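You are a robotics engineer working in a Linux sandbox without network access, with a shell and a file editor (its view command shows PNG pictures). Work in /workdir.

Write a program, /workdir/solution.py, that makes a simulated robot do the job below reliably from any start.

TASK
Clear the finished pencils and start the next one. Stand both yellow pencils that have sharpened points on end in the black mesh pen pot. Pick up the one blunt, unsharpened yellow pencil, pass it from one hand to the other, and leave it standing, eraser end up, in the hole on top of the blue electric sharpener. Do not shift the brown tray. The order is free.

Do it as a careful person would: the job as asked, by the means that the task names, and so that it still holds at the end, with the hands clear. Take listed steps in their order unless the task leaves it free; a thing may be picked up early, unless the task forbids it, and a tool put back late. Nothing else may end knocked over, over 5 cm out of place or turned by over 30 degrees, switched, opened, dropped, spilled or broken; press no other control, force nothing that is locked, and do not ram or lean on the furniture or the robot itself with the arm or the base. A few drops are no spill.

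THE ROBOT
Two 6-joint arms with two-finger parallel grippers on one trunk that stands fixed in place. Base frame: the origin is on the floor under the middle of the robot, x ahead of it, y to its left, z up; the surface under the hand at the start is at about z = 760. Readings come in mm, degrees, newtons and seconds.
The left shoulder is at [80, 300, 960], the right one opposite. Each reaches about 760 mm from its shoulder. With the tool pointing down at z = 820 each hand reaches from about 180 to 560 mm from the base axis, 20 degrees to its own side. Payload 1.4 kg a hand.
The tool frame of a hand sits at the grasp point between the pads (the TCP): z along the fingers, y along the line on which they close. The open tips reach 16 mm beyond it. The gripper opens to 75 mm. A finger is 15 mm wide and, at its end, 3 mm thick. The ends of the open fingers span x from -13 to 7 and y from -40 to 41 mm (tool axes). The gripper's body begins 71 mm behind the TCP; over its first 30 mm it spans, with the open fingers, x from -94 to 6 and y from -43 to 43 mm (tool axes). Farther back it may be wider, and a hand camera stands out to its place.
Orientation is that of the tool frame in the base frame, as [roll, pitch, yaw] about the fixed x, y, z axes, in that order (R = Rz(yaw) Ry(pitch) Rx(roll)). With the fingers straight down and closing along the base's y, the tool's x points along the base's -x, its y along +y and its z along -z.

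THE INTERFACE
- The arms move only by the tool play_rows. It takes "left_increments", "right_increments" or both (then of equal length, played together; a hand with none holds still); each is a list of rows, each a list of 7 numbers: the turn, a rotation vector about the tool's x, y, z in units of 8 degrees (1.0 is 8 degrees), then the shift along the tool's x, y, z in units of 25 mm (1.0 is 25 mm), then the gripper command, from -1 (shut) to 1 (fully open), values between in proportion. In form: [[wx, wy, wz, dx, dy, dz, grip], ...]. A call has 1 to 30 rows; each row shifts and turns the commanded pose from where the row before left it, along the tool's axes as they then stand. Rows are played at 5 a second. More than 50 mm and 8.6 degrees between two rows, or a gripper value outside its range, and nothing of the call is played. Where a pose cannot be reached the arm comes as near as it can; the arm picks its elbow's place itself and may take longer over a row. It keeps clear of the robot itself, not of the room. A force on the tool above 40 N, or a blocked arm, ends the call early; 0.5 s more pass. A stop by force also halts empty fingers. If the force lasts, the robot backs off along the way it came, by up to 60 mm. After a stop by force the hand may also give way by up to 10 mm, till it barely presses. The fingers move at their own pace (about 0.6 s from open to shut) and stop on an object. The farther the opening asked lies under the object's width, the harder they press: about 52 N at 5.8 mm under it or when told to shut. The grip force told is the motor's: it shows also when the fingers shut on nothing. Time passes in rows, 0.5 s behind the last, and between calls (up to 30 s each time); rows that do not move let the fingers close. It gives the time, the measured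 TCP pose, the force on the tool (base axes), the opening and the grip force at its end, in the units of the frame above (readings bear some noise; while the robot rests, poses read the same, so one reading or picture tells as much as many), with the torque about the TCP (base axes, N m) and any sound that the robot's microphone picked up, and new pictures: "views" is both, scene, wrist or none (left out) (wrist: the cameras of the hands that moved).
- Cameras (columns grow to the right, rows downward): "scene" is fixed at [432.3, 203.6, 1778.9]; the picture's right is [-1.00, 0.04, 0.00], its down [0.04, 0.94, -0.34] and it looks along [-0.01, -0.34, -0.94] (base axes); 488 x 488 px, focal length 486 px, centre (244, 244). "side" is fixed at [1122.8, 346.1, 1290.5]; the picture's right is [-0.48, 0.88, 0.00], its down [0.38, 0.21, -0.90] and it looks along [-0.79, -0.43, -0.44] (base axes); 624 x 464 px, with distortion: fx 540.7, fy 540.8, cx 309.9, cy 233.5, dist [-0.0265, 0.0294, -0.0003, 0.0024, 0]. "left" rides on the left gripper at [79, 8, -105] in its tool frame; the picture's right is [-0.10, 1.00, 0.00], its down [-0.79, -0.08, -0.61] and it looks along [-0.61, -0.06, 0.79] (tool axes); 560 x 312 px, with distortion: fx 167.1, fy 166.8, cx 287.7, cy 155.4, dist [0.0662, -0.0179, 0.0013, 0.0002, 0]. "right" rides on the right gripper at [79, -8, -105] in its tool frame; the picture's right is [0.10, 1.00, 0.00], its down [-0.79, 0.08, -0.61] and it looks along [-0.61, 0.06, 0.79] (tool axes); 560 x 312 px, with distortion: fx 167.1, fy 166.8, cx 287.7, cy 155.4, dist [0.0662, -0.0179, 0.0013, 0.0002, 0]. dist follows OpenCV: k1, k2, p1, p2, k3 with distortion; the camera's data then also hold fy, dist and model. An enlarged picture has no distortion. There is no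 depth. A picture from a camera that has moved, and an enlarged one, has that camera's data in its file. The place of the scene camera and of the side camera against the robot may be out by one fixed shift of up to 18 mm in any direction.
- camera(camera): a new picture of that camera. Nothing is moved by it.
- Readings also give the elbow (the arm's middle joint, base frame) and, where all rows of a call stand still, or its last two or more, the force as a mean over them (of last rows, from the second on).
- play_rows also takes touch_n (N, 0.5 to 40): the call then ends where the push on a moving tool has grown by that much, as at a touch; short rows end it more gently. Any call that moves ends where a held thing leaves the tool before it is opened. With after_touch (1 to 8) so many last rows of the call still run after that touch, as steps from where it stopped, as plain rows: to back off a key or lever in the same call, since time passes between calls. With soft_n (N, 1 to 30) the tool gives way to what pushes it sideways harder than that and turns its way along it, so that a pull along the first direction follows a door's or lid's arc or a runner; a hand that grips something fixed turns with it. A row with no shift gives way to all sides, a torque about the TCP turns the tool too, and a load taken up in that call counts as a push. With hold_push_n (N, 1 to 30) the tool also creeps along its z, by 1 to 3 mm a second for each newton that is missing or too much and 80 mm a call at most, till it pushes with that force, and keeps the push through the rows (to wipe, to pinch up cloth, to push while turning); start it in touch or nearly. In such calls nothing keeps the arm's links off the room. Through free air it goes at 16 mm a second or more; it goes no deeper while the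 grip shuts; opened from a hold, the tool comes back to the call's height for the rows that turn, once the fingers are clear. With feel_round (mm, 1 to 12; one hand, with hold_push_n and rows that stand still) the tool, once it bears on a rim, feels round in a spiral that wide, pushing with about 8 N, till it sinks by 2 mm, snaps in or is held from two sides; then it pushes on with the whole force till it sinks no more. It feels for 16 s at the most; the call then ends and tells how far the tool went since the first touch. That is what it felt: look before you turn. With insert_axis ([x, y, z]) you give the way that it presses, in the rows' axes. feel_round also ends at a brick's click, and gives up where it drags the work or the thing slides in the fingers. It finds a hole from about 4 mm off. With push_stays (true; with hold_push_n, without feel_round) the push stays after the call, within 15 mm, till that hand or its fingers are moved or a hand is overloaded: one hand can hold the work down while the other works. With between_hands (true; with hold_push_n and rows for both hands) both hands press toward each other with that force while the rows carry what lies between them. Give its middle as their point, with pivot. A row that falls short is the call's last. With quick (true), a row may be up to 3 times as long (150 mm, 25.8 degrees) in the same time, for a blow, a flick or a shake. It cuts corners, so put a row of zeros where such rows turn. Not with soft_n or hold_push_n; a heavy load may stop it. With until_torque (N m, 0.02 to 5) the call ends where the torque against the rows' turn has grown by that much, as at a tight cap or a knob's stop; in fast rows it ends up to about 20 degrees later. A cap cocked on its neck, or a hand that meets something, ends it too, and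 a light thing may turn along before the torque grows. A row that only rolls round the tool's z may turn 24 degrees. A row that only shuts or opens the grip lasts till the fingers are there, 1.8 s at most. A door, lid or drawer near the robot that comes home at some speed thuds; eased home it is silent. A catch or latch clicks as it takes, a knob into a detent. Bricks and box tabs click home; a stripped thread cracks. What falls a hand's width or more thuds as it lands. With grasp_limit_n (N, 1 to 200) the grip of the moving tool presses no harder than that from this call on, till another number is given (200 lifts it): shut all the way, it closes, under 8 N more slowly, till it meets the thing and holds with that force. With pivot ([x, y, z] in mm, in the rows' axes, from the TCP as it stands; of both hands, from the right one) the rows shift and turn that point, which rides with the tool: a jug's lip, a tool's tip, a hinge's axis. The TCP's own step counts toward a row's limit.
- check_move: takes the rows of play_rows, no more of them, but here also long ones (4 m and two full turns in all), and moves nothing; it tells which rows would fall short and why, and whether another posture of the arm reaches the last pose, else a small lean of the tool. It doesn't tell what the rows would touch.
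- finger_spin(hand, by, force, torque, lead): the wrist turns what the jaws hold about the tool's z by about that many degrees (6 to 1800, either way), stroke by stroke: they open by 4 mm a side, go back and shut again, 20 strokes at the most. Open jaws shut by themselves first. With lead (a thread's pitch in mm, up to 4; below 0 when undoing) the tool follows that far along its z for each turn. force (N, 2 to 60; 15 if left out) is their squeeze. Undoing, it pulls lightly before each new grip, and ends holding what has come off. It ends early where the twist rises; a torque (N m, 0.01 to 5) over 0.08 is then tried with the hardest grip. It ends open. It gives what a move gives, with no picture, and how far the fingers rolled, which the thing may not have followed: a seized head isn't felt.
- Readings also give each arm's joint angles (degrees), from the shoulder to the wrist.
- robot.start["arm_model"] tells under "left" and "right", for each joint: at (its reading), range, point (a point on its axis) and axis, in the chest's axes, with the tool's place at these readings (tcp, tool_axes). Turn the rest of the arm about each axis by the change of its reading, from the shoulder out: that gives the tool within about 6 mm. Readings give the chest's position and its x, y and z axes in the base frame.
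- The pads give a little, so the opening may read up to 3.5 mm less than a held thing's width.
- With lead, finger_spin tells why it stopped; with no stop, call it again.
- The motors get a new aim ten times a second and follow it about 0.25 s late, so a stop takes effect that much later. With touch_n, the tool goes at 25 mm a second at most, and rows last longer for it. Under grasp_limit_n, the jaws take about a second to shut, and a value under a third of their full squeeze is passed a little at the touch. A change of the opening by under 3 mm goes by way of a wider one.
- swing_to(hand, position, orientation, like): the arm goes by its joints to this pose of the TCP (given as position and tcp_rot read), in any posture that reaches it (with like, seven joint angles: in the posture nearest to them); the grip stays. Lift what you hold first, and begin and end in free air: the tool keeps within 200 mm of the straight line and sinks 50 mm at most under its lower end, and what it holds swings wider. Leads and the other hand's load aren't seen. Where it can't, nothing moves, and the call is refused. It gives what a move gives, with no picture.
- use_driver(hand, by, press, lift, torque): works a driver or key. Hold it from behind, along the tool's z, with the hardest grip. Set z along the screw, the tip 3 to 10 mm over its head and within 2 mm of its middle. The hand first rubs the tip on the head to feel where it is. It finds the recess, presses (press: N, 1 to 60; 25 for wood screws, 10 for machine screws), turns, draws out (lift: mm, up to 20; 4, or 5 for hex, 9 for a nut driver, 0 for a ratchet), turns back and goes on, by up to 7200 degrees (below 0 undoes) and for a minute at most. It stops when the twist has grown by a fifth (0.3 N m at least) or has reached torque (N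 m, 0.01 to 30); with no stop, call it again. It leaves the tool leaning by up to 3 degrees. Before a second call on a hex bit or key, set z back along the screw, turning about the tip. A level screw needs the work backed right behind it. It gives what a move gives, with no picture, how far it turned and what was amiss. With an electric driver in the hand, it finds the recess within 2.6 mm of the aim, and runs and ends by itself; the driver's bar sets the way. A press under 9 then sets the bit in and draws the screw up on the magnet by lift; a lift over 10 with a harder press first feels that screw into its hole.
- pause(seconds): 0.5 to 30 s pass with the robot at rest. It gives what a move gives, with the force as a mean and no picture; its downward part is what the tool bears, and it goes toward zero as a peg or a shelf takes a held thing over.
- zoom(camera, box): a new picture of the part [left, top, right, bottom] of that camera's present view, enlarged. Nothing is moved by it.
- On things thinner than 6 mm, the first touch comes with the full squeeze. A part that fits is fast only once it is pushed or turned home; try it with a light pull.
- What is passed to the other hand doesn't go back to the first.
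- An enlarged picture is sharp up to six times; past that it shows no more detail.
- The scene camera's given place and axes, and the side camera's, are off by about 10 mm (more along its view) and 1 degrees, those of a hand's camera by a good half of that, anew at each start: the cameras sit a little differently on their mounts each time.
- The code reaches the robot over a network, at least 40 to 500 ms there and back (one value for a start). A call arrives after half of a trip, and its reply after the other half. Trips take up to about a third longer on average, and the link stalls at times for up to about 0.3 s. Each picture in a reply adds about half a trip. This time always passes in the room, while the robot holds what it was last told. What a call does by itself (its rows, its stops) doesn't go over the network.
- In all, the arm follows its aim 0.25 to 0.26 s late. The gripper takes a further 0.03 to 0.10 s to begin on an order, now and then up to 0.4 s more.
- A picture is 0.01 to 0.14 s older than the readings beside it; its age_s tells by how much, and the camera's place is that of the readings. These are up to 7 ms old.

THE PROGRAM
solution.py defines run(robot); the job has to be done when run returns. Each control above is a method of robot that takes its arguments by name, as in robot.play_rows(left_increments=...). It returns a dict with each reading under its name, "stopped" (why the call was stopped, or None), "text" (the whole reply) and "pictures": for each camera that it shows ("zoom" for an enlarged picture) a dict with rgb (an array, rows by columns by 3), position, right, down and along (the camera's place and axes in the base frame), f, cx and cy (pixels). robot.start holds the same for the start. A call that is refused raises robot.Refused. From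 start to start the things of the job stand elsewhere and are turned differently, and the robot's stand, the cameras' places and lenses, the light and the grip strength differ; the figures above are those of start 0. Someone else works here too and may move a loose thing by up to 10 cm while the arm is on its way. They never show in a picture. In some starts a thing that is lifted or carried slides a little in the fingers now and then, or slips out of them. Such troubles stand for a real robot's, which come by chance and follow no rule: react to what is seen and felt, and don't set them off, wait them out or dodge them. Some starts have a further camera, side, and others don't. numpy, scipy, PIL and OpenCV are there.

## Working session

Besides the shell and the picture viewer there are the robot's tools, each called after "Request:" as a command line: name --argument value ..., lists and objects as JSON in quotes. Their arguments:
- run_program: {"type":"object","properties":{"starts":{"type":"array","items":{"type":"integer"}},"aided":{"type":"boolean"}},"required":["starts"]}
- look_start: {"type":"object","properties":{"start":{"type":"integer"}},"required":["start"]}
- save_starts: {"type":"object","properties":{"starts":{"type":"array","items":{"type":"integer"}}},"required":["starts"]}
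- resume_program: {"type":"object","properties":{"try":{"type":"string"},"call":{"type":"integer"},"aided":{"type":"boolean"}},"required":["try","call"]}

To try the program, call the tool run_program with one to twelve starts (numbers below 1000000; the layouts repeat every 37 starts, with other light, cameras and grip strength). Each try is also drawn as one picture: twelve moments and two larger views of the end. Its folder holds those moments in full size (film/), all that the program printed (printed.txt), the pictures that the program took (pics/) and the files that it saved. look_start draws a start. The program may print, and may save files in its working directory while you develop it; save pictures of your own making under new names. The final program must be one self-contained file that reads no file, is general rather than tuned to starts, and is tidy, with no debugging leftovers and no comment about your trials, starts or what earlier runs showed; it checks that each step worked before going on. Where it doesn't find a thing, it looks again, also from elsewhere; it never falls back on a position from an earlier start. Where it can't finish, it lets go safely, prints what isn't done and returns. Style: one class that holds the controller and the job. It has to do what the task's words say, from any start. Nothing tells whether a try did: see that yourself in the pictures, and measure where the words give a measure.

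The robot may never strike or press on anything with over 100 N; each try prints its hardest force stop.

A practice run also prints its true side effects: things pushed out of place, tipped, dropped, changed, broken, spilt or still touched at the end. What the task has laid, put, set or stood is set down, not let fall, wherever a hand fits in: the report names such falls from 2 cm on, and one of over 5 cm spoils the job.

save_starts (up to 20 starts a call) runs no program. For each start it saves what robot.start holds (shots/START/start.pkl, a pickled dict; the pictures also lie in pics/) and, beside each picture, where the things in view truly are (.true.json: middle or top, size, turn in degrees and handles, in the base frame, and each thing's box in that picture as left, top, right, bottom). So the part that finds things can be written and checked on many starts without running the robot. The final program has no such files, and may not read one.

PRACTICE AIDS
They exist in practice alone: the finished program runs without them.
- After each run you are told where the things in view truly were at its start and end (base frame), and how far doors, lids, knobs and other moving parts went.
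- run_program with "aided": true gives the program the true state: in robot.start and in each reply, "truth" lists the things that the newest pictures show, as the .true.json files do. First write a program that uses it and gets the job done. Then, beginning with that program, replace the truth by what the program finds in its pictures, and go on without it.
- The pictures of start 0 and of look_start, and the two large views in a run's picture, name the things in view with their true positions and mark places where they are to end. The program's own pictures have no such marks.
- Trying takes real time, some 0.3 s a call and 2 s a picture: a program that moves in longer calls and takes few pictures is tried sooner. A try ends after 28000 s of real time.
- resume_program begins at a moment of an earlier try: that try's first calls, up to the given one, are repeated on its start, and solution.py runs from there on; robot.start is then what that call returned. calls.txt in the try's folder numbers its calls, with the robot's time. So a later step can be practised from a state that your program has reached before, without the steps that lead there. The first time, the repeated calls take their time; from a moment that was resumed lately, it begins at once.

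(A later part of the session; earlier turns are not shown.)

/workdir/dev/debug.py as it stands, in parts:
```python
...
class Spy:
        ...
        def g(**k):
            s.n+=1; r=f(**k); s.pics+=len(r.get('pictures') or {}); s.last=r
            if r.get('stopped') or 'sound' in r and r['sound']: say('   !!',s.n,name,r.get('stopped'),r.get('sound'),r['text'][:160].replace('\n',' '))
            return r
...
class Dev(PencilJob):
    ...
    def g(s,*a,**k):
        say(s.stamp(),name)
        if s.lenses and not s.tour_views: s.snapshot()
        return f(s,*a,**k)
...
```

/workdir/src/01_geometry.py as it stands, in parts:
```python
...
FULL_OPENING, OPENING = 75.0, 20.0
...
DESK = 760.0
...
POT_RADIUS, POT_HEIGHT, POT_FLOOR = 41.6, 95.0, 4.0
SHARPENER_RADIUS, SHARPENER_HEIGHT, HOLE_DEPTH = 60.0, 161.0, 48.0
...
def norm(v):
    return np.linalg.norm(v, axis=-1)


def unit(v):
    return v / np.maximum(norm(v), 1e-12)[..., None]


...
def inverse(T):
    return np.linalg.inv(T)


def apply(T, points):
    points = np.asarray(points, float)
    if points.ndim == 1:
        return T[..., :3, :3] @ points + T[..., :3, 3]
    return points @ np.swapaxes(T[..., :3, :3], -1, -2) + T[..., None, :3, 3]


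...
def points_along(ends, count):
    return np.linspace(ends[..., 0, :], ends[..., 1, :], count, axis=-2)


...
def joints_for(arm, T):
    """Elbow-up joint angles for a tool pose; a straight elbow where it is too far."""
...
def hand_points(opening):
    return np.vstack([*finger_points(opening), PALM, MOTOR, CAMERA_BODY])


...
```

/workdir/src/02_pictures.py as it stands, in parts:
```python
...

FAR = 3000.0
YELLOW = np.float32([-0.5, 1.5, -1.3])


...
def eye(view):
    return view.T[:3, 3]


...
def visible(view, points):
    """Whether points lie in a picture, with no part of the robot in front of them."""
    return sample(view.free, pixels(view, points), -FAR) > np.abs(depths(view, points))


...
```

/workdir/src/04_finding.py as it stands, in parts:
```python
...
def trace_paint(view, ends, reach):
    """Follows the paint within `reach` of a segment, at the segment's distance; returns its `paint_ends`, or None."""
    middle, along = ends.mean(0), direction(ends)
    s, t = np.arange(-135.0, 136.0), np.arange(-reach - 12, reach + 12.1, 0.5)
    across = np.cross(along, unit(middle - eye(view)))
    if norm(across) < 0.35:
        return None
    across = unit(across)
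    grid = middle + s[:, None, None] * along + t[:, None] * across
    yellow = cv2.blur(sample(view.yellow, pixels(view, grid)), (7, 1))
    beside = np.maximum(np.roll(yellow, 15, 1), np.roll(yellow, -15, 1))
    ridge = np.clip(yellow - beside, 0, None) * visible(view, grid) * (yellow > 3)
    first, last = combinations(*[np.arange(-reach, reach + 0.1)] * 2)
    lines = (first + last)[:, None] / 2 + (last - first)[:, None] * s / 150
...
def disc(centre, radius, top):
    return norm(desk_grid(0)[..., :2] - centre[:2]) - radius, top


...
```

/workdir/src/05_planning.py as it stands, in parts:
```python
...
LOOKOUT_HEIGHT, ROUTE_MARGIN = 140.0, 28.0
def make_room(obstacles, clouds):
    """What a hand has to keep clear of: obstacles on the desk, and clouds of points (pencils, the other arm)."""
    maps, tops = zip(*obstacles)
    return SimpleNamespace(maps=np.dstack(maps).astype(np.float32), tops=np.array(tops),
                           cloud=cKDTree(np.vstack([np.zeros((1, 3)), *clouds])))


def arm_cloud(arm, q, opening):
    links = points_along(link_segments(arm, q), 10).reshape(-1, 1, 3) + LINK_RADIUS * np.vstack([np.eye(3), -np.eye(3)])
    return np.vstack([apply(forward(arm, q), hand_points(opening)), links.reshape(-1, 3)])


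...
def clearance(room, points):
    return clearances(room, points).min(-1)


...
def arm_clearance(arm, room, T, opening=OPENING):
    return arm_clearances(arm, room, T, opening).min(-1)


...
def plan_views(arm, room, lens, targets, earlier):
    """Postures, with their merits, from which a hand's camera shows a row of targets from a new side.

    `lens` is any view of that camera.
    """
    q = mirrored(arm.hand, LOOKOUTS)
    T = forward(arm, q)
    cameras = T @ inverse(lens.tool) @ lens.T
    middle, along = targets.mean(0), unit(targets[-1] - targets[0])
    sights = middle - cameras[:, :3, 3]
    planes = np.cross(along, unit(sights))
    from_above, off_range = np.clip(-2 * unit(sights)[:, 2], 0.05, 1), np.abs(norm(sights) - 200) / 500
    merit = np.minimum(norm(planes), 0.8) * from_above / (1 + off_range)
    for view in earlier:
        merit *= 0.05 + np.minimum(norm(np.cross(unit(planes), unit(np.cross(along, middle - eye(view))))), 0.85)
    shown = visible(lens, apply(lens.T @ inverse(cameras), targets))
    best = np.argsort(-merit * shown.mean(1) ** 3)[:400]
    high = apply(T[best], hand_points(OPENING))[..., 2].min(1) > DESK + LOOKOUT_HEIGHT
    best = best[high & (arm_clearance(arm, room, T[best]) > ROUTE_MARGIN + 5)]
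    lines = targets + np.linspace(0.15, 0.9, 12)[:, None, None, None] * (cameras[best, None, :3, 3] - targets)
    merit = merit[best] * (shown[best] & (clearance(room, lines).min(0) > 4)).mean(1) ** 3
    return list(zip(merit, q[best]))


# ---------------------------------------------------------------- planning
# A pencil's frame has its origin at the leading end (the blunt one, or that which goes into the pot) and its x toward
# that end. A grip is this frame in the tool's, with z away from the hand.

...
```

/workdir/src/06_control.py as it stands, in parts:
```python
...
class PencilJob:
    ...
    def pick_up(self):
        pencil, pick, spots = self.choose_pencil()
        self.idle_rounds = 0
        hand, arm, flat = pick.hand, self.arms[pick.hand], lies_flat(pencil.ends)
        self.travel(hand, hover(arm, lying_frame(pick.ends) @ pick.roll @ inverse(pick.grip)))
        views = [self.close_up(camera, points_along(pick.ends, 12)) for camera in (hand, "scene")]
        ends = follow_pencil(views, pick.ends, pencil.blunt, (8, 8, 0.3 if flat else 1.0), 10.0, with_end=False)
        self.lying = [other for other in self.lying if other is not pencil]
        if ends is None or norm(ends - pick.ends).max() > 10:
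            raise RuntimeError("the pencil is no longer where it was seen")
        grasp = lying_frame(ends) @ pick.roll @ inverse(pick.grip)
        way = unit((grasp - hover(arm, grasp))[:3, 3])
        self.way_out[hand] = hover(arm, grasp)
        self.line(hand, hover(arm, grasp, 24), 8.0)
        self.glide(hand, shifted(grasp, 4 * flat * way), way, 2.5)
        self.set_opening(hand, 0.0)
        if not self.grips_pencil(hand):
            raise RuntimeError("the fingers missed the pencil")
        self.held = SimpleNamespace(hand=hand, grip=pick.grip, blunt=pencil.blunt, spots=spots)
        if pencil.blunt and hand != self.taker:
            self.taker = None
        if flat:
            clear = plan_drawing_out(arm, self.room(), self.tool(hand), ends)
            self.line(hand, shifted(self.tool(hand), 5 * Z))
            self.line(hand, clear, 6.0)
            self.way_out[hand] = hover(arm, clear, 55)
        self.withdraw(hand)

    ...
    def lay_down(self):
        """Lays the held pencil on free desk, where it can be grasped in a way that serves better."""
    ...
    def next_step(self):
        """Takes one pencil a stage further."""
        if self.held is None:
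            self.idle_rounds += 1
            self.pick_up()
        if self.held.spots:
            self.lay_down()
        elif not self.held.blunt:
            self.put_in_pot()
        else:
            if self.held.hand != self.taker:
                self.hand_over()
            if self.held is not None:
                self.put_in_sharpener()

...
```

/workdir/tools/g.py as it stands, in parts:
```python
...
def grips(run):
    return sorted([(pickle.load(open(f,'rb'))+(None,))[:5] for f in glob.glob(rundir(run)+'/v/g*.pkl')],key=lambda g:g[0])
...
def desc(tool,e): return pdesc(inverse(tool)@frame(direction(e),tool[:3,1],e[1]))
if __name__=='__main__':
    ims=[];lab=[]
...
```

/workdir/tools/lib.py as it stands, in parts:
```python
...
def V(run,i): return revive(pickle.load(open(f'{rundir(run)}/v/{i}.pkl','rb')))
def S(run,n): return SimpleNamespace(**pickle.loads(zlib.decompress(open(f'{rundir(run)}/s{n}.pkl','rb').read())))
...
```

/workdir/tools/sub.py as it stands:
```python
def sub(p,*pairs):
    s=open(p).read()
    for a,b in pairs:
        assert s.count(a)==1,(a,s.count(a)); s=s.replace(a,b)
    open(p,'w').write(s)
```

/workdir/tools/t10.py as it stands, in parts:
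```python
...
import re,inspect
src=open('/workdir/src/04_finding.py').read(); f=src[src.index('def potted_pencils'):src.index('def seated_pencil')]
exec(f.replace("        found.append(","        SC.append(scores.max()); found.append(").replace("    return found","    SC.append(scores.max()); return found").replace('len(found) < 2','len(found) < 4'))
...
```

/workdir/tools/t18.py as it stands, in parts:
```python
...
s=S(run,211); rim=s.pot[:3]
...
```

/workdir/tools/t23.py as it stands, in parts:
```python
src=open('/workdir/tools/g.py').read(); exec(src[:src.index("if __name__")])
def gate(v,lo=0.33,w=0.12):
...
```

View /workdir/view/a.png

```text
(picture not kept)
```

```bash
cd /workdir && sed -n 140,300p src/05_planning.py
```

```text
def reach_merit(arm, *stages):
    """Rates rows of poses by their distance from the joint limits; minus infinity out of reach."""
    room = np.min([joint_room(arm, T) for T in stages], 0)
    return np.where(room > 2, np.minimum(room, 10) + 0.02 * room, -np.inf)


def gap_merit(gap):
    return np.where(gap > 1, 0.6 * (np.minimum(gap, 15) - 15) + 0.08 * (np.minimum(gap, 35) - 35), -np.inf)


def best_clear(merit, gaps, most=1500):
    """The index (or None) and merit of the best choice once `gaps(indices)`, its clearance, is counted in."""
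    order, best = best_first(merit, most), (None, -np.inf)
    for first in range(0, len(order), 50):
        chunk = order[first:first + 50]
        if merit[chunk[0]] < best[1] + 1:
            break
        total = merit[chunk] + gap_merit(gaps(chunk))
        if total.max() > best[1]:
            best = chunk[total.argmax()], total.max()
    return best


def best_poses(arm, room, stages, bonus, most=1500):
    """The best of the rows of poses to pass through (or None), and its merit."""
    index, merit = best_clear(reach_merit(arm, *stages) + bonus,
                              lambda k: np.min([arm_clearance(arm, room, T[k]) for T in stages], 0), most)
    return None if index is None else [T[index] for T in stages], merit


def pot_frames(rim, standing):
    """Frames of a pencil on the pot's floor, and a bonus for room inside and for leaning away from the robot."""
    lean, way, aside = combinations((3, 12, 21), np.arange(0, 360, 30), (-15, 0, 15) if standing else (0,))
    up = unit(Z + np.tan(np.radians(lean))[:, None] * heading(way))
    depth = POT_HEIGHT - POT_FLOOR
    feet = rim - depth / 2 * (Z + up / up[:, 2:]) + aside[:, None] * heading(way + 90) + 3 * Z
    near_wall = np.clip(norm((feet - rim)[:, :2]) - 12, 0, None)
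    bonus = 0.08 * np.minimum(lean, 12) * np.cos(np.radians(way)) - 0.2 * near_wall
    for ends in standing:
        gap = distance_to_segment(points_along(np.stack([feet, feet + PENCIL_LENGTH * up], 1), 30), ends).min(1)
        bonus += 0.4 * (np.minimum(gap, 16) - 16)
    frames = frame(-up, Y, feet)[:, None] @ spin(X, np.arange(0, 360, 12))
    return frames.reshape(-1, 4, 4), np.repeat(bonus, frames.shape[1])


def plan_potting(arm, room, grip, frames, bonus, most=1500):
    """Poses over the pot, at its floor, and drawn back from the pencil."""
    down = frames @ inverse(grip)
    over = shifted(down, -(POT_HEIGHT + 20) * frames[:, :3, 0])
    return best_poses(arm, room, [over, down, shifted(backed(down, 45), 30 * Z)], bonus, most)


def plan_seating(arm, room, grip, hole, most=1500):
    """Poses over the sharpener's hole, at its floor, and drawn back from the pencil."""
    down = frame(-Z, Y, hole - HOLE_DEPTH * Z) @ spin(X, np.arange(0, 360, 5)) @ inverse(grip)
    yaw = np.abs(joints_for(arm, down)[:, 4])
    return best_poses(arm, room, [shifted(down, (HOLE_DEPTH + 30) * Z), down, backed(down, 55)], -0.05 * yaw, most)


def possible_picks(arm, room, ends, reversible):
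    """Every way to grasp a lying pencil: merit, grip and its index, roll about the pencil, ends (leading one last)."""
    flat = lies_flat(ends)
    grips = make_grip(GRIP_AT, GRIP_TILT, GRIP_FLIP, PENCIL_RADIUS if flat else GRIP_DEPTH)
    if flat and ends[:, 2].min() > DESK + CLUTTER_HEIGHT / 2:
        room = SimpleNamespace(**vars(room) | dict(tops=np.r_[ends[:, 2].min() - 15, room.tops[1:]]))
    picks = []
    for way, roll in product((ends, ends[::-1])[:1 + reversible], (0,) if flat else (0, -14, 14, -28, 28)):
        T = lying_frame(way) @ spin(X, roll) @ inverse(grips)
        merit = reach_merit(arm, T, hover(arm, T)) - tilt_cost(flat) - 0.008 * roll**2
        k = np.flatnonzero(np.isfinite(merit))
        if len(k):
            merit[k] += gap_merit(np.min([arm_clearance(arm, room, hover(arm, T[k], height)) for height in (0, 30)], 0))
        picks += [SimpleNamespace(hand=arm.hand, merit=merit[k], index=k, grip=grips[k], roll=spin(X, roll), ends=way)
                  for k in np.flatnonzero(np.isfinite(merit))]
    return picks


def plan_drawing_out(arm, room, T, ends):
    """The pose, a little higher than a grasp, that takes a flat pencil from under all that may overhang it."""
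    shifts = np.arange(0, 121, 5)[:, None, None] * heading(azimuth(direction(ends)) + np.arange(0, 360, 15)) + 5 * Z
    poses, gaps = shifted(T, shifts), clearance(room, points_along(ends, 30) + shifts[..., None, :]).min(-1)
    arm_gaps = arm_clearance(arm, room, poses)
    free = (gaps > gaps[0] - 3) & (arm_gaps > np.minimum(arm_gaps[0] - 1, 8))
    free &= (joint_room(arm, poses) > 1) & (joint_room(arm, hover(arm, poses)) > 1)
    merit = np.where(np.logical_and.accumulate(free), np.minimum(gaps, 20) - 0.05 * norm(shifts), -np.inf)
    return poses.reshape(-1, 4, 4)[merit.argmax()]


def tilt_cost(flat):
    """Tilted finger tips get less hold of a pencil, the more so if it lies flat."""
    return (0.012 if flat else 0.002) * GRIP_TILT**2


def laying_spots(arms, room, uses, reversible):
    """Frames of a pencil on free desk, with the merit of the best grasp at each; `uses` rates each arm's grips."""
    x, y, way = combinations(np.arange(330, 640, 25), np.arange(-160, 260, 25), np.arange(0, 360, 20))
    middles = np.c_[x, y, np.full(len(x), DESK + PENCIL_RADIUS)]
    ends = middles[:, None] + heading(way)[:, None] * [[-PENCIL_LENGTH / 2], [PENCIL_LENGTH / 2]]
    gap = clearance(room, points_along(ends, 20)).min(1)
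    ends, gap = ends[gap > 6], gap[gap > 6]
    frames, grips = lying_frame(ends), make_grip(GRIP_AT, GRIP_TILT, GRIP_FLIP, PENCIL_RADIUS)
    merit = np.full(len(frames), -np.inf)
    for hand, use in uses.items():
        arm, use = arms[hand], use - tilt_cost(True)
        for k, way in product(best_first(use, 40), (np.eye(4), REVERSED)[:1 + reversible]):
            T = frames @ way @ inverse(grips[k])
            better = np.flatnonzero(reach_merit(arm, T) + use[k] > merit + 1)
            if len(better):
                T = T[better]
                found = reach_merit(arm, T, hover(arm, T)) + use[k] + gap_merit(arm_clearance(arm, room, T) - 4)
                merit[better] = np.maximum(merit[better], found)
    return frames, np.maximum(merit, -40 - 0.05 * norm(ends.mean(1) - [430, 0, DESK])) + 0.2 * np.minimum(gap, 26)


def plan_laying(arm, room, grip, frames, merit):
    """Poses over a spot and with the finger tips on the desk."""
    down = frames @ inverse(grip)
    down[:, 2, 3] = DESK + max(fingers_reach(grip[:3, 2]), grip[:3, 3] @ grip[:3, 2] + PENCIL_RADIUS)
    return best_poses(arm, room, [hover(arm, down), down], merit)


def hands_gap(grip, roll, second_grip):
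    """The clearance between a hand that holds a pencil and one that comes to take it, rolled about the pencil."""
    taker = grip @ spin(X, roll) @ inverse(second_grip)
    points = np.vstack([apply(backed(taker, back), hand_points(opening))
                        for back, opening in ((0, 7), (0, OPENING + 10), (25, OPENING + 10))])
    return cKDTree(hand_points(7)).query(points)[0].min() - 5


def plan_meeting(giver, taker, room, grip, second_grip):
    """The giver's pose for a handover, best over bare desk, and the taker's roll about the pencil; or None."""
    x, y, z, way, rise, turned = combinations((400, 450, 500, 550), (-80, -25, 25, 80), (900, 950, 1000, 1050),
                                              np.arange(0, 360, 20), np.arange(-75, 76, 25), np.arange(0, 360, 20))
    along = heading(way) * np.cos(np.radians(rise))[:, None] + np.outer(np.sin(np.radians(rise)), Z)
    frames = frame(along, heading(way + 90), np.c_[x, y, z] + PENCIL_LENGTH / 2 * along) @ spin(X, turned)
    offers, best = frames @ inverse(grip), (-np.inf, None)
    bare_below = room.maps[grid_cells(apply(frames, points_along(SHAFT, 3)))].min((1, 2))
    bonus = reach_merit(giver, offers, backed(offers, 60)) - 0.02 * (z - 900) + 0.05 * np.clip(bare_below, -40, 80)
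    frames, offers, bonus = (values[np.isfinite(bonus)] for values in (frames, offers, bonus))
    for roll in (120, 180, 240):
        takes = frames @ spin(X, roll) @ inverse(second_grip)
        waits = backed(takes, 60)

        def gaps(k):
            arms = [arm_clearance(arm, room, T[k]) for arm, T in ((giver, offers), (taker, takes), (taker, waits))]
            return np.min([*arms, clearance(room, apply(frames[k], points_along(SHAFT, 12))).min(1)], 0) - 15

        apart = gap_merit(hands_gap(grip, roll, second_grip) - 4)
        k, merit = best_clear(bonus + reach_merit(taker, takes, waits) + apart, gaps)
        if merit > best[0]:
            best = merit, (offers[k], roll)
    return best[1]
```

```bash
cd /workdir && cat > tools/t26.py <<'E'
src=open('/workdir/tools/g.py').read(); exec(src[:src.index("if __name__")])
run='022_start164'; s=S(run,152)
ids,tool,ends,blunt,oth=[g for g in grips(run) if g[0][-1]==63][0]
for v in s.lenses.values(): v['grey']=v['rgb'].mean(2,dtype=np.float32)
lens=SimpleNamespace(**s.lenses['right'])
obst=[(m.astype(np.float32),t) for m,t in s.obstacles]+[disc(s.pot,POT_RADIUS,s.pot[2]),disc(s.sharpener,SHARPENER_RADIUS,s.sharpener[2])]
L=s.arms['left']; R=s.arms['right']
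room=make_room(obst,[*(points_along(e,25) for e in oth),points_along(ends,25),arm_cloud(L,joints_for(L,tool),7)])
targets=points_along(ends,12); print(ends)
vs=[V(run,k) for k in ids]
for earlier in (vs[:1],vs,vs[1:],[]):
    t0=time.time(); r=plan_views(R,room,lens,targets,earlier); print(len(r),np.round(sorted([m for m,q in r])[::-1][:6],3).tolist(),time.time()-t0)
print(hand_points(OPENING).shape)
E
OMP_NUM_THREADS=1 python3 tools/t26.py; grep -n "def hand_points" -A8 src/01_geometry.py; grep -n "def best_first" -A6 src/01_geometry.py
```

```text
[[ 525.8   91.6 1050.5]
 [ 582.    59.3  871.9]]
145 [0.548, 0.535, 0.516, 0.516, 0.51, 0.505] 0.4499473571777344
70 [0.047, 0.041, 0.006, 0.006, 0.006, 0.005] 0.2802767753601074
41 [0.052, 0.006, 0.006, 0.006, 0.002, 0.002] 0.28249669075012207
120 [0.609, 0.595, 0.575, 0.574, 0.573, 0.571] 0.28874754905700684
(450, 3)
287:def hand_points(opening):
288-    return np.vstack([*finger_points(opening), PALM, MOTOR, CAMERA_BODY])
289-
290-
291-def link_segments(arm, q):
292-    """The middle lines of upper arm, forearm, wrist link and the wrist's motor."""
293-    _, points, axes = arm_chain(arm, q)
294-    motor_end = points[..., 4:5, :] - 70 * axes[..., 4:5, :]
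295-    line = np.concatenate([points[..., 1:5, :], motor_end], -2)
142:def best_first(merit, most):
143-    """The indices of the highest finite merits."""
144-    return np.argsort(-merit)[:min(most, np.isfinite(merit).sum())]
145-
146-
147-def direction(ends):
148-    return unit(ends[..., 1, :] - ends[..., 0, :])
```

```bash
cd /workdir && python3 - <<'E'
exec(open('/workdir/tools/sub.py').read())
sub('src/05_planning.py',
('''    for view in earlier:
        merit *= 0.05 + np.minimum(norm(np.cross(unit(planes), unit(np.cross(along, middle - eye(view))))), 0.85)
    shown = visible(lens, apply(lens.T @ inverse(cameras), targets))
    best = np.argsort(-merit * shown.mean(1) ** 3)[:400]
    high = apply(T[best], hand_points(OPENING))[..., 2].min(1) > DESK + LOOKOUT_HEIGHT
    best = best[high & (arm_clearance(arm, room, T[best]) > ROUTE_MARGIN + 5)]
    lines = targets + np.linspace(0.15, 0.9, 12)[:, None, None, None] * (cameras[best, None, :3, 3] - targets)
    merit = merit[best] * (shown[best] & (clearance(room, lines).min(0) > 4)).mean(1) ** 3
    return list(zip(merit, q[best]))
''','''    for view in earlier:
        if norm(plane := np.cross(along, unit(middle - eye(view)))) > END_ON:
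            merit *= 0.05 + np.minimum(norm(np.cross(unit(planes), unit(plane))), 0.85)
    shown = visible(lens, apply(lens.T @ inverse(cameras), targets))
    promise, found = merit * shown.mean(1) ** 3, []
    for best in np.argsort(-promise)[:6000].reshape(-1, 400):
        if sum(reached > promise[best[0]] / 2 for reached, _ in found) >= 6:
            break
        best = best[apply(T[best], hand_points(OPENING))[..., 2].min(1) > DESK + LOOKOUT_HEIGHT]
        best = best[arm_clearance(arm, room, T[best]) > ROUTE_MARGIN + 5]
        lines = targets + np.linspace(0.15, 0.9, 12)[:, None, None, None] * (cameras[best, None, :3, 3] - targets)
        found += zip(merit[best] * (shown[best] & (clearance(room, lines).min(0) > 4)).mean(1) ** 3, q[best])
    return found
'''))
sub('src/04_finding.py',('if norm(across) < 0.35:','if norm(across) < END_ON:'))
sub('src/02_pictures.py',('FAR = 3000.0\n','FAR = 3000.0\nEND_ON = 0.35  # the sine of the least angle under which a view shows a pencil\'s length\n'))
sub('src/06_control.py',
('blunt=pencil.blunt, spots=spots)','blunt=pencil.blunt, spots=spots, tries=0)'),
('''        """Takes one pencil a stage further."""''','''        """Takes one pencil a stage further; one that gets no further in its grip is laid down to be grasped anew."""'''),
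('''        if self.held.spots:
            self.lay_down()''','''        self.held.tries += 1
        if self.held.spots or self.held.tries > 3:
            self.lay_down()'''))
E
OMP_NUM_THREADS=1 python3 tools/t26.py; cat tools/odd.py; python3 tools/odd.py 022 | grep -v 164 | cut -c1-200 | head -60
```

```text
[[ 525.8   91.6 1050.5]
 [ 582.    59.3  871.9]]
120 [0.609, 0.595, 0.575, 0.574, 0.573, 0.571] 0.4572124481201172
312 [0.257, 0.216, 0.21, 0.206, 0.192, 0.179] 0.6541469097137451
312 [0.257, 0.216, 0.21, 0.206, 0.192, 0.179] 0.6161224842071533
120 [0.609, 0.595, 0.575, 0.574, 0.573, 0.571] 0.27072858810424805
(450, 3)
import sys,glob,re
for d in sorted(sum([glob.glob(f'/workdir/runs/{r}*') for r in sys.argv[1:]],[])):
    L=open(d+'/log.txt').read().split('\n'); print('==',d[-12:],L[-2][:70])
    for i,l in enumerate(L):
        odd=any(k in l for k in ('!!','Trouble','no route','no pick','None','play off','seated False'))
        if m:=re.search(r'at([-\d.]+) ang([-\d.]+) .* -> at([-\d.]+) ang([-\d.]+)',l):
            a,b,c,e=map(float,m.groups()); odd|=abs(a-c)>6 or abs((b-e+180)%360-180)>3
        if 'glide' in l and 'False' in l: odd|=not L[i+1].startswith('   shut')
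        if m:=re.search(r'shut . ([\d.]+)',l): odd|=not 5.5<float(m[1])<7.8
        if odd: print(l[:135])
== 022_start162 [c277 p98 t538 r992] misses [1.9 0.4 3.8 0.7]
   grip [46, 47] at135.0 ang0.0 y[0. 0.] dep4.3 -> None
   grip [78, 79] at95.0 ang172.0 y[-0.  0.] dep0.3 -> None
   grip [84, 85] at155.0 ang24.0 y[0. 0.] dep2.4 -> None
== 022_start163 [c325 p109 t593 r1077] misses [2.6 0.5 4.8 0.8]
   grip [89, 90] at85.0 ang156.0 y[-0.  0.] dep2.4 -> None
   grip [95, 96] at155.0 ang8.0 y[0. 0.] dep0.3 -> None
   grip [62, 63] at135.0 ang140.0 y[-0.  0.] dep3.6 -> None
   grip [62, 63] at135.0 ang140.0 y[-0.  0.] dep3.6 -> None
   grip [62, 63] at135.0 ang140.0 y[-0.  0.] dep3.6 -> None
   grip [62, 63] at135.0 ang140.0 y[-0.  0.] dep3.6 -> None
Trouble: the held pencil is not to be seen.
   grip [71, 72] at135.0 ang140.0 y[-0.  0.] dep3.6 -> None
   grip [71, 72] at135.0 ang140.0 y[-0.  0.] dep3.6 -> None
   grip [71, 72] at135.0 ang140.0 y[-0.  0.] dep3.6 -> None
   grip [71, 72] at135.0 ang140.0 y[-0.  0.] dep3.6 -> None
Trouble: the held pencil is not to be seen.
   grip [80, 81] at135.0 ang140.0 y[-0.  0.] dep3.6 -> None
   grip [80, 81] at135.0 ang140.0 y[-0.  0.] dep3.6 -> None
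   grip [80, 81] at135.0 ang140.0 y[-0.  0.] dep3.6 -> None
   grip [80, 81] at135.0 ang140.0 y[-0.  0.] dep3.6 -> None
Trouble: the held pencil is not to be seen.
   grip [89, 90] at135.0 ang140.0 y[-0.  0.] dep3.6 -> None
   grip [89, 90] at135.0 ang140.0 y[-0.  0.] dep3.6 -> None
   grip [89, 90] at135.0 ang140.0 y[-0.  0.] dep3.6 -> None
   grip [89, 90] at135.0 ang140.0 y[-0.  0.] dep3.6 -> None
Trouble: the held pencil is not to be seen.
   grip [98, 99] at135.0 ang140.0 y[-0.  0.] dep3.6 -> None
   grip [98, 99] at135.0 ang140.0 y[-0.  0.] dep3.6 -> None
   grip [98, 99] at135.0 ang140.0 y[-0.  0.] dep3.6 -> None
   grip [98, 99] at135.0 ang140.0 y[-0.  0.] dep3.6 -> None
Trouble: the held pencil is not to be seen.
   grip [107, 108] at135.0 ang140.0 y[-0.  0.] dep3.6 -> None
   grip [107, 108] at135.0 ang140.0 y[-0.  0.] dep3.6 -> None
   grip [107, 108] at135.0 ang140.0 y[-0.  0.] dep3.6 -> None
   grip [107, 108] at135.0 ang140.0 y[-0.  0.] dep3.6 -> None
Trouble: the held pencil is not to be seen.
   grip [116, 117] at135.0 ang140.0 y[-0.  0.] dep3.6 -> None
   grip [116, 117] at135.0 ang140.0 y[-0.  0.] dep3.6 -> None
   grip [116, 117] at135.0 ang140.0 y[-0.  0.] dep3.6 -> None
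   grip [116, 117] at135.0 ang140.0 y[-0.  0.] dep3.6 -> None
Trouble: the held pencil is not to be seen.
   grip [125, 126] at135.0 ang140.0 y[-0.  0.] dep3.6 -> None
   grip [125, 126] at135.0 ang140.0 y[-0.  0.] dep3.6 -> None
   grip [125, 126] at135.0 ang140.0 y[-0.  0.] dep3.6 -> None
   grip [125, 126] at135.0 ang140.0 y[-0.  0.] dep3.6 -> None
Trouble: the held pencil is not to be seen.
   grip [134, 135] at135.0 ang140.0 y[-0.  0.] dep3.6 -> None
   grip [134, 135] at135.0 ang140.0 y[-0.  0.] dep3.6 -> None
   grip [134, 135] at135.0 ang140.0 y[-0.  0.] dep3.6 -> None
   grip [134, 135] at135.0 ang140.0 y[-0.  0.] dep3.6 -> None
Trouble: the held pencil is not to be seen.
   grip [143, 144] at135.0 ang140.0 y[-0.  0.] dep3.6 -> None
   grip [143, 144] at135.0 ang140.0 y[-0.  0.] dep3.6 -> None
   grip [143, 144] at135.0 ang140.0 y[-0.  0.] dep3.6 -> None
   grip [143, 144] at135.0 ang140.0 y[-0.  0.] dep3.6 -> None
Trouble: the held pencil is not to be seen.
   grip [152, 153] at135.0 ang140.0 y[-0.  0.] dep3.6 -> None
   grip [152, 153] at135.0 ang140.0 y[-0.  0.] dep3.6 -> None
   grip [152, 153] at135.0 ang140.0 y[-0.  0.] dep3.6 -> None
```

```bash
cd /workdir && python3 tools/odd.py 022_start16[2356789] 022_start19 | grep -v "> None" | cut -c1-200 | head -60; sed -n 1,300p src/01_geometry.py
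```

```text
== 022_start162 [c277 p98 t538 r992] misses [1.9 0.4 3.8 0.7]
== 022_start163 [c325 p109 t593 r1077] misses [2.6 0.5 4.8 0.8]
== 022_start165 [c340 p113 t738 r1291] misses [3.  0.5 6.3 1. ]
   play off 111 right miss [-5.4 -3.1 -7.6] 1.8deg F[ 0.9  0.3 -2.2] [27.2 68.  18.8 87.   1.7 23.4] elbow min 14.7 t: 241.2 left_posit
   play off 118 left miss [  1.8  -0.4 -11.6] 1.3deg F[-4.6 -1.  -1.8] [ -7.3  33.8  56.7  43.5  21.9 -82. ] elbow min 56.7 t: 269.3 le
   glide r False 14 miss [1.4 2.5 1. ] 0.6deg F[-2.8 -2.6  2.4] lead 11.9
== 022_start166 [c270 p98 t510 r956] misses [2.5 0.4 4.5 0.8]
== 022_start167 [c386 p125 t677 r1224] misses [3.3 0.4 6.5 0.9]
   play off 170 right miss [-0.1 -3.1 -9.3] 1.4deg F[7.5 2.  0.3] [22.3 56.9 36.   9.  -2.1  5. ] elbow min 36.0 t: 298.2 left_position
   play off 261 left miss [ 1.4  2.5 10.2] 1.0deg F[ 2.4 -0.6  2.7] [-7.5 55.1 26.5 22.5 61.7 74.5] elbow min 26.5 t: 458.0 left_positi
   play off 268 right miss [ 1.4 -0.1 -9.9] 1.4deg F[ 5.2  1.8 -1. ] [ 29.2  49.7  56.5 -12.2  17.1   1.8] elbow min 56.5 t: 472.7 left
== 022_start168 [c336 p112 t632 r1172] misses [2.8 0.4 5.  0.9]
   grip [46, 47, 48] at115.0 ang-8.0 y[0. 0.] dep5.6 -> at121.1 ang-8.0 y[2.3 2.1] dep6.3
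== 022_start169 [c281 p98 t496 r918] misses [2.7 0.4 5.  0.7]
   grip [46, 47, 48] at135.0 ang0.0 y[0. 0.] dep4.3 -> at141.3 ang-0.5 y[0.3 1. ] dep5.1
== 022_start192 [c320 p109 t638 r1127] misses [2.5 0.4 5.4 0.8]
   glide r False 7 miss [1.3 0.6 2.1] 0.5deg F[5.1 5.5 4.5] lead 12.0
== 022_start193 [c367 p122 t661 r1195] misses [2.7 0.4 4.4 0.7]
== 022_start194 [c369 p124 t699 r1246] misses [3.2 0.5 5.4 0.8]
   no route left [-26.5  51.4  63.  -11.4 -37.5 -16.8] [40. -5. 75. 70. -0. -0.]
== 022_start196 [c386 p129 t739 r1311] misses [2.3 0.4 4.8 0.9]
   grip [60, 61] at135.0 ang-8.0 y[0. 0.] dep5.6 -> at141.7 ang-7.9 y[0.1 0. ] dep4.1
   play off 175 right miss [ 0.3 -2.9 -9. ] 1.4deg F[ 6.   1.8 -2.1] [ 23.4  54.   68.7 -30.1  12.4   8.4] elbow min 53.0 t: 323.1 left
   play off 281 right miss [ 1.7 -2.7 -8.8] 1.6deg F[ 5.4  2.5 -1.8] [ 26.6  55.8  69.7 -38.5  14.7   0.4] elbow min 54.3 t: 526.4 left
"""Stand the sharpened pencils in the pen pot and the blunt one in the sharpener.

The robot first calibrates its arms and cameras from a tour of hand pictures,
so that all that follows works in one true frame (mm, degrees). Then it looks
at the desk, moves one pencil, and looks again, until nothing is left to do.
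Poses are 4 x 4 matrices; a pencil is the pair of its ends, eraser first.
"""
from itertools import product
from types import SimpleNamespace

import cv2
import numpy as np
from scipy import ndimage
from scipy.optimize import least_squares
from scipy.sparse.csgraph import dijkstra
from scipy.spatial import cKDTree
from scipy.spatial.transform import Rotation

# The robot. Joints: azimuth, shoulder, elbow, wrist pitch, wrist yaw, roll.
SIDE = {"left": 1, "right": -1}
OTHER = {"left": "right", "right": "left"}
UPPER_ARM, FOREARM, WRIST_LINK, SHOULDER_OUT = 264.0, 252.24, 74.0, 20.0
WRIST_IN_TOOL = np.array([-44.0, 0.0, -166.3])
JOINT_LOW = np.array([-100.0, -80.0, 10.0, -68.0, -80.0, -111.0])
JOINT_HIGH = np.array([100.0, 110.0, 152.0, 96.0, 80.0, 111.0])
FRICTION = np.array([0.19, 0.55, 0.5, 0.32, 0.26, 0.34])
USUAL_TORQUES = np.array([0, 8, 5, 0.8, 0, 0])
FULL_OPENING, OPENING = 75.0, 20.0
TRUNK_FRONT = 160.0
FINGER_TIP = 16.0
PAD = np.array([-3.0, 0.0, 8.0])

# Postures of the right arm: clear of the work, and a tour high over the desk that turns every joint.
PARK = (-40, -5, 75, 70, 0, 0)
TOUR = [(-11, -29, 121, 51, -8, -100), (23, -12, 122, 24, 28, -93), (56, 20, 85, 80, 50, -89),
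        (25, 43, 40, 87, 36, -95), (27, 36, 55, 54, -5, -97), (16, 45, 29, 87, -12, -84),
        (37, 42, 26, 82, 8, -54), (65, -2, 107, 81, 48, -11), (14, 35, 45, 79, 12, 89),
        (39, 42, 38, 74, 6, 78), (-1, -3, 111, 31, -10, 98), (22, -33, 116, 54, -21, 97),
        (-18, 19, 85, 83, -46, 71), (-24, 41, 46, 87, -53, 92), (9, 51, 32, 76, -53, 89),
        (3, 36, 60, 87, -54, 62)]

# An arm's errors, six of each kind (joint offsets, camera mount, base, sag under load, play): usual values and spreads.
OFFSET, MOUNT, BASE, SAG, PLAY = (slice(6 * k, 6 * k + 6) for k in range(5))
USUAL_ERRORS = np.array([[0, 0.55, -0.3, 0.9, 0, 0.5], [0, 0, 0, 0, 0, 0], [0.3, -1.2, 0, 5, -1, -2],
                         [0, 0.045, 0.13, 0.22, 0.33, 0], [0.12, 0, 0, 0.07, 0.15, 0]]).ravel()
ERROR_SPREAD = np.array([[0.45, 0.45, 0.9, 2.2, 2.2, 2.2], [0.35, 0.35, 0.35, 4.5, 4.5, 4.5],
                         [0.3, 0.35, 1e-3, 5.5, 3.5, 3.5], [1e-3, 0.015, 0.08, 0.12, 0.2, 1e-3],
                         [0.03, 1e-3, 1e-3, 0.05, 0.06, 1e-3]]).ravel()

# The desk and the things on it; heights are over the desk.
WORK_AREA = ((200.0, 960.0), (-560.0, 560.0))
CELL = 2.0
DESK = 760.0
PENCIL_LENGTH, PENCIL_RADIUS, BARE_END = 190.0, 3.7, 21.0
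POT_RADIUS, POT_HEIGHT, POT_FLOOR = 41.6, 95.0, 4.0
SHARPENER_RADIUS, SHARPENER_HEIGHT, HOLE_DEPTH = 60.0, 161.0, 48.0
PANEL = (29.6, 23.6, 11.2)
CLUTTER_HEIGHT, TRAY_HEIGHT, PUNCH_HEIGHT = 26.0, 58.0, 102.0
TRAY_SIZE, PUNCH_SIZE = np.array([279.0, 150.0]), np.array([115.0, 105.0])

X, Y, Z = np.eye(3)


# ---------------------------------------------------------------- geometry

def norm(v):
    return np.linalg.norm(v, axis=-1)


def unit(v):
    return v / np.maximum(norm(v), 1e-12)[..., None]


def turn(axis, degrees):
    v = np.asarray(axis, float) * np.asarray(degrees, float)[..., None]
    return Rotation.from_rotvec(v.reshape(-1, 3), degrees=True).as_matrix().reshape(*v.shape, 3)


def turn_vector(R):
    return Rotation.from_matrix(R).as_rotvec(degrees=True)


def pose(R, p):
    T = np.zeros(np.broadcast_shapes(np.shape(R)[:-2], np.shape(p)[:-1]) + (4, 4))
    T[..., :3, :3], T[..., :3, 3], T[..., 3, 3] = R, p, 1
    return T


def spin(axis, degrees):
    return pose(turn(axis, degrees), np.zeros(3))


def small_pose(v):
    return pose(turn(v[:3], 1.0), v[3:6])


def frame(x, y, origin):
    """The pose with this x axis, and its y axis as near to `y` as can be."""
    x = unit(x)
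    z = unit(np.cross(x, y))
    return pose(np.stack(np.broadcast_arrays(x, np.cross(z, x), z), -1), origin)


def inverse(T):
    return np.linalg.inv(T)


def apply(T, points):
    points = np.asarray(points, float)
    if points.ndim == 1:
        return T[..., :3, :3] @ points + T[..., :3, 3]
    return points @ np.swapaxes(T[..., :3, :3], -1, -2) + T[..., None, :3, 3]


def shifted(T, shift):
    return pose(T[..., :3, :3], T[..., :3, 3] + shift)


def backed(T, distance):
    """A pose drawn back along its own z."""
    return shifted(T, -distance * T[..., :3, 2])


def heading(degrees):
    a = np.radians(degrees)
    return np.stack([np.cos(a), np.sin(a), np.zeros_like(a)], -1)


def azimuth(v):
    return np.degrees(np.arctan2(v[..., 1], v[..., 0]))


def angle_between(a, b):
    return np.degrees(np.arccos(np.clip((unit(a) * unit(b)).sum(-1), -1, 1)))


def combinations(*values):
    """One array for each list of values; together they run through all combinations."""
    return [a.ravel().astype(float) for a in np.meshgrid(*values, indexing="ij")]


def best_first(merit, most):
    """The indices of the highest finite merits."""
    return np.argsort(-merit)[:min(most, np.isfinite(merit).sum())]


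def direction(ends):
    return unit(ends[..., 1, :] - ends[..., 0, :])


def length(ends):
    return norm(ends[1] - ends[0])


def points_along(ends, count):
    return np.linspace(ends[..., 0, :], ends[..., 1, :], count, axis=-2)


def distance_to_segment(points, ends):
    along = np.clip((points - ends[0]) @ direction(ends), 0, length(ends))
    return norm(points - ends[0] - along[..., None] * direction(ends))


def straight_path(A, B, step, angle=5.0):
    """Poses from A (left out) to B, at most `step` mm and `angle` degrees apart."""
    w, d = turn_vector(A[:3, :3].T @ B[:3, :3]), B[:3, 3] - A[:3, 3]
    share = np.linspace(0, 1, int(max(norm(d) / step, norm(w) / angle)) + 2)[1:]
    return pose(A[:3, :3] @ turn(w, share), A[:3, 3] + d * share[:, None])


# -------------------------------------------------------------- kinematics

def make_arm(hand, errors):
    """An arm's model: its errors, its base's true pose, and its usual joint errors."""
    base = pose(np.eye(3), [60.0, 300.0 * SIDE[hand], 960.0]) @ small_pose(errors[BASE])
    offsets = errors[OFFSET] + errors[SAG] * USUAL_TORQUES
    return SimpleNamespace(hand=hand, errors=errors, base=base, offsets=offsets)


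NOMINAL = {hand: make_arm(hand, np.zeros(30)) for hand in SIDE}


def mirrored(hand, q):
    """Joint angles of the right arm, carried over to this one."""
    return np.array(q, float) * (1 if hand == "right" else np.array([-1, 1, 1, 1, -1, -1]))


def arm_chain(arm, q):
    """The tool's pose, and a point and the axis of every joint."""
    R = arm.base[:3, :3] @ turn(Z, q[..., 0])
    up, across = R[..., 2], R[..., 1]
    points = [arm.base[:3, 3] + out * R[..., 0] for out in (0, SHOULDER_OUT)]
    for joint, length in ((1, UPPER_ARM), (2, FOREARM), (3, WRIST_LINK)):
        R = R @ turn(Y, q[..., joint])
        points.append(points[-1] + length * R[..., 2])
    yaw_axis = R[..., 0]
    R = R @ turn(X, q[..., 4]) @ turn(Z, q[..., 5])
    axes = [up, across, across, across, yaw_axis, R[..., 2]]
    return pose(R, points[-1] - R @ WRIST_IN_TOOL), np.stack(points + points[-1:], -2), np.stack(axes, -2)


def forward(arm, q):
    return arm_chain(arm, q)[0]


def joints_for(arm, T):
    """Elbow-up joint angles for a tool pose; a straight elbow where it is too far."""
    T = inverse(arm.base) @ T
    wrist = apply(T, WRIST_IN_TOOL)
    M = turn(Z, -azimuth(wrist)) @ T[..., :3, :3]
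    pitch = np.arctan2(M[..., 0, 2], M[..., 2, 2])
    pitch = pitch + 2 * np.pi * (pitch < -0.5)
    out = norm(wrist[..., :2]) - SHOULDER_OUT - WRIST_LINK * np.sin(pitch)
    up = wrist[..., 2] - WRIST_LINK * np.cos(pitch)
    bend = np.arccos(np.clip((out**2 + up**2 - UPPER_ARM**2 - FOREARM**2) / (2 * UPPER_ARM * FOREARM), -1, 1))
    lean = np.arctan2(out, up) - np.arctan2(FOREARM * np.sin(bend), UPPER_ARM + FOREARM * np.cos(bend))
    yaw, roll = np.arcsin(np.clip(-M[..., 1, 2], -1, 1)), np.arctan2(M[..., 1, 0], M[..., 1, 1])
    return np.degrees(np.stack([np.radians(azimuth(wrist)), lean, bend, pitch - lean - bend, yaw, roll], -1))


def joint_room(arm, T):
    """Degrees left to the nearest joint limit at a pose, toward a straight elbow by half; below zero out of reach."""
    q = joints_for(arm, T) - arm.offsets
    return np.minimum((q - JOINT_LOW) * [1, 1, 0.5, 1, 1, 1], JOINT_HIGH - q).min(-1)


def joint_loads(arm, q, slack):
    """Rough holding torques (N m), which bend the joints, and the side of its play that each joint rests on."""
    _, points, axes = arm_chain(arm, q)
    centres = np.array([(points[1] + points[2]) / 2, (points[2] + points[3]) / 2, points[4], points[4] + 60 * axes[5]])
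    weights = np.array([1.2, 0.9, 0.4, 1.1]) * 9.81e-3
    torques = np.zeros(6)
    for j in range(1, 5):
        lever = weights[j - 1:] @ (centres[j - 1:] - points[j])
        torques[j] = lever[0] * axes[j, 1] - lever[1] * axes[j, 0]
    return torques, np.r_[slack, np.tanh(torques[1:] / 0.1)]


def joint_errors(arm, q, slack):
    """True joint angles less the read ones."""
    torques, sides = joint_loads(arm, q, slack)
    return arm.errors[OFFSET] + arm.errors[SAG] * torques + arm.errors[PLAY] * sides


def joint_path(arm, start, goal):
    """Joint angles from start (left out) to goal, in steps that fit a row."""
    n = int(np.abs(goal - start).max() / 5) + 1
    while True:
        path = np.linspace(start, goal, n + 1)
        poses = forward(arm, path)
        steps = inverse(poses[:-1]) @ poses[1:]
        excess = max(norm(steps[:, :3, 3]).max() / 34, norm(turn_vector(steps[:, :3, :3])).max() / 5.5)
        if excess <= 1:
            return path[1:]
        n = int(n * excess) + 1


# ------------------------------------------------------- the robot's shape

def box_points(low, high, step):
    """A grid of points on the surface of a box."""
    points = np.stack(combinations(*(np.linspace(a, b, int((b - a) / step) + 2) for a, b in zip(low, high))), -1)
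    return points[((points == low) | (points == high)).any(1)]


def ring_points(centre, radius, count):
    """Points of a level circle."""
    return np.asarray(centre)[..., None, :] + radius * heading(np.arange(count) * 360 / count)


FINGER_SECTIONS = ((16, -13, 3), (8, -20, 4), (0, -27, 6), (-10, -35, 8),
                   (-28, -50, 15), (-40, -67, 22), (-53, -98, 33), (-66, -98, 33))
FINGER = np.array([(x, y, z) for z, back, thickness in FINGER_SECTIONS
                   for x in np.linspace(back, 7, int((7 - back) / 12) + 2) for y in (0, thickness)])
PALM = box_points((-94, -43, -100), (6, 43, -66), 20)
MOTOR = ring_points([(-44, 0, z) for z in range(-195, -100, 20)], 31, 8).reshape(-1, 3)
CAMERA_BODY = np.vstack([box_points((68, -24, -138), (108, 24, -98), 15),
                         box_points((-15, -10, -127), (74, 10, -115), 20)])
LINK_RADIUS = 40.0


def finger_points(opening):
    finger = FINGER + opening / 2 * Y
    return [finger, finger * [1, -1, 1]]


def hand_points(opening):
    return np.vstack([*finger_points(opening), PALM, MOTOR, CAMERA_BODY])


def link_segments(arm, q):
    """The middle lines of upper arm, forearm, wrist link and the wrist's motor."""
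    _, points, axes = arm_chain(arm, q)
    motor_end = points[..., 4:5, :] - 70 * axes[..., 4:5, :]
    line = np.concatenate([points[..., 1:5, :], motor_end], -2)
    return np.stack([line[..., :-1, :], line[..., 1:, :]], -2)
```

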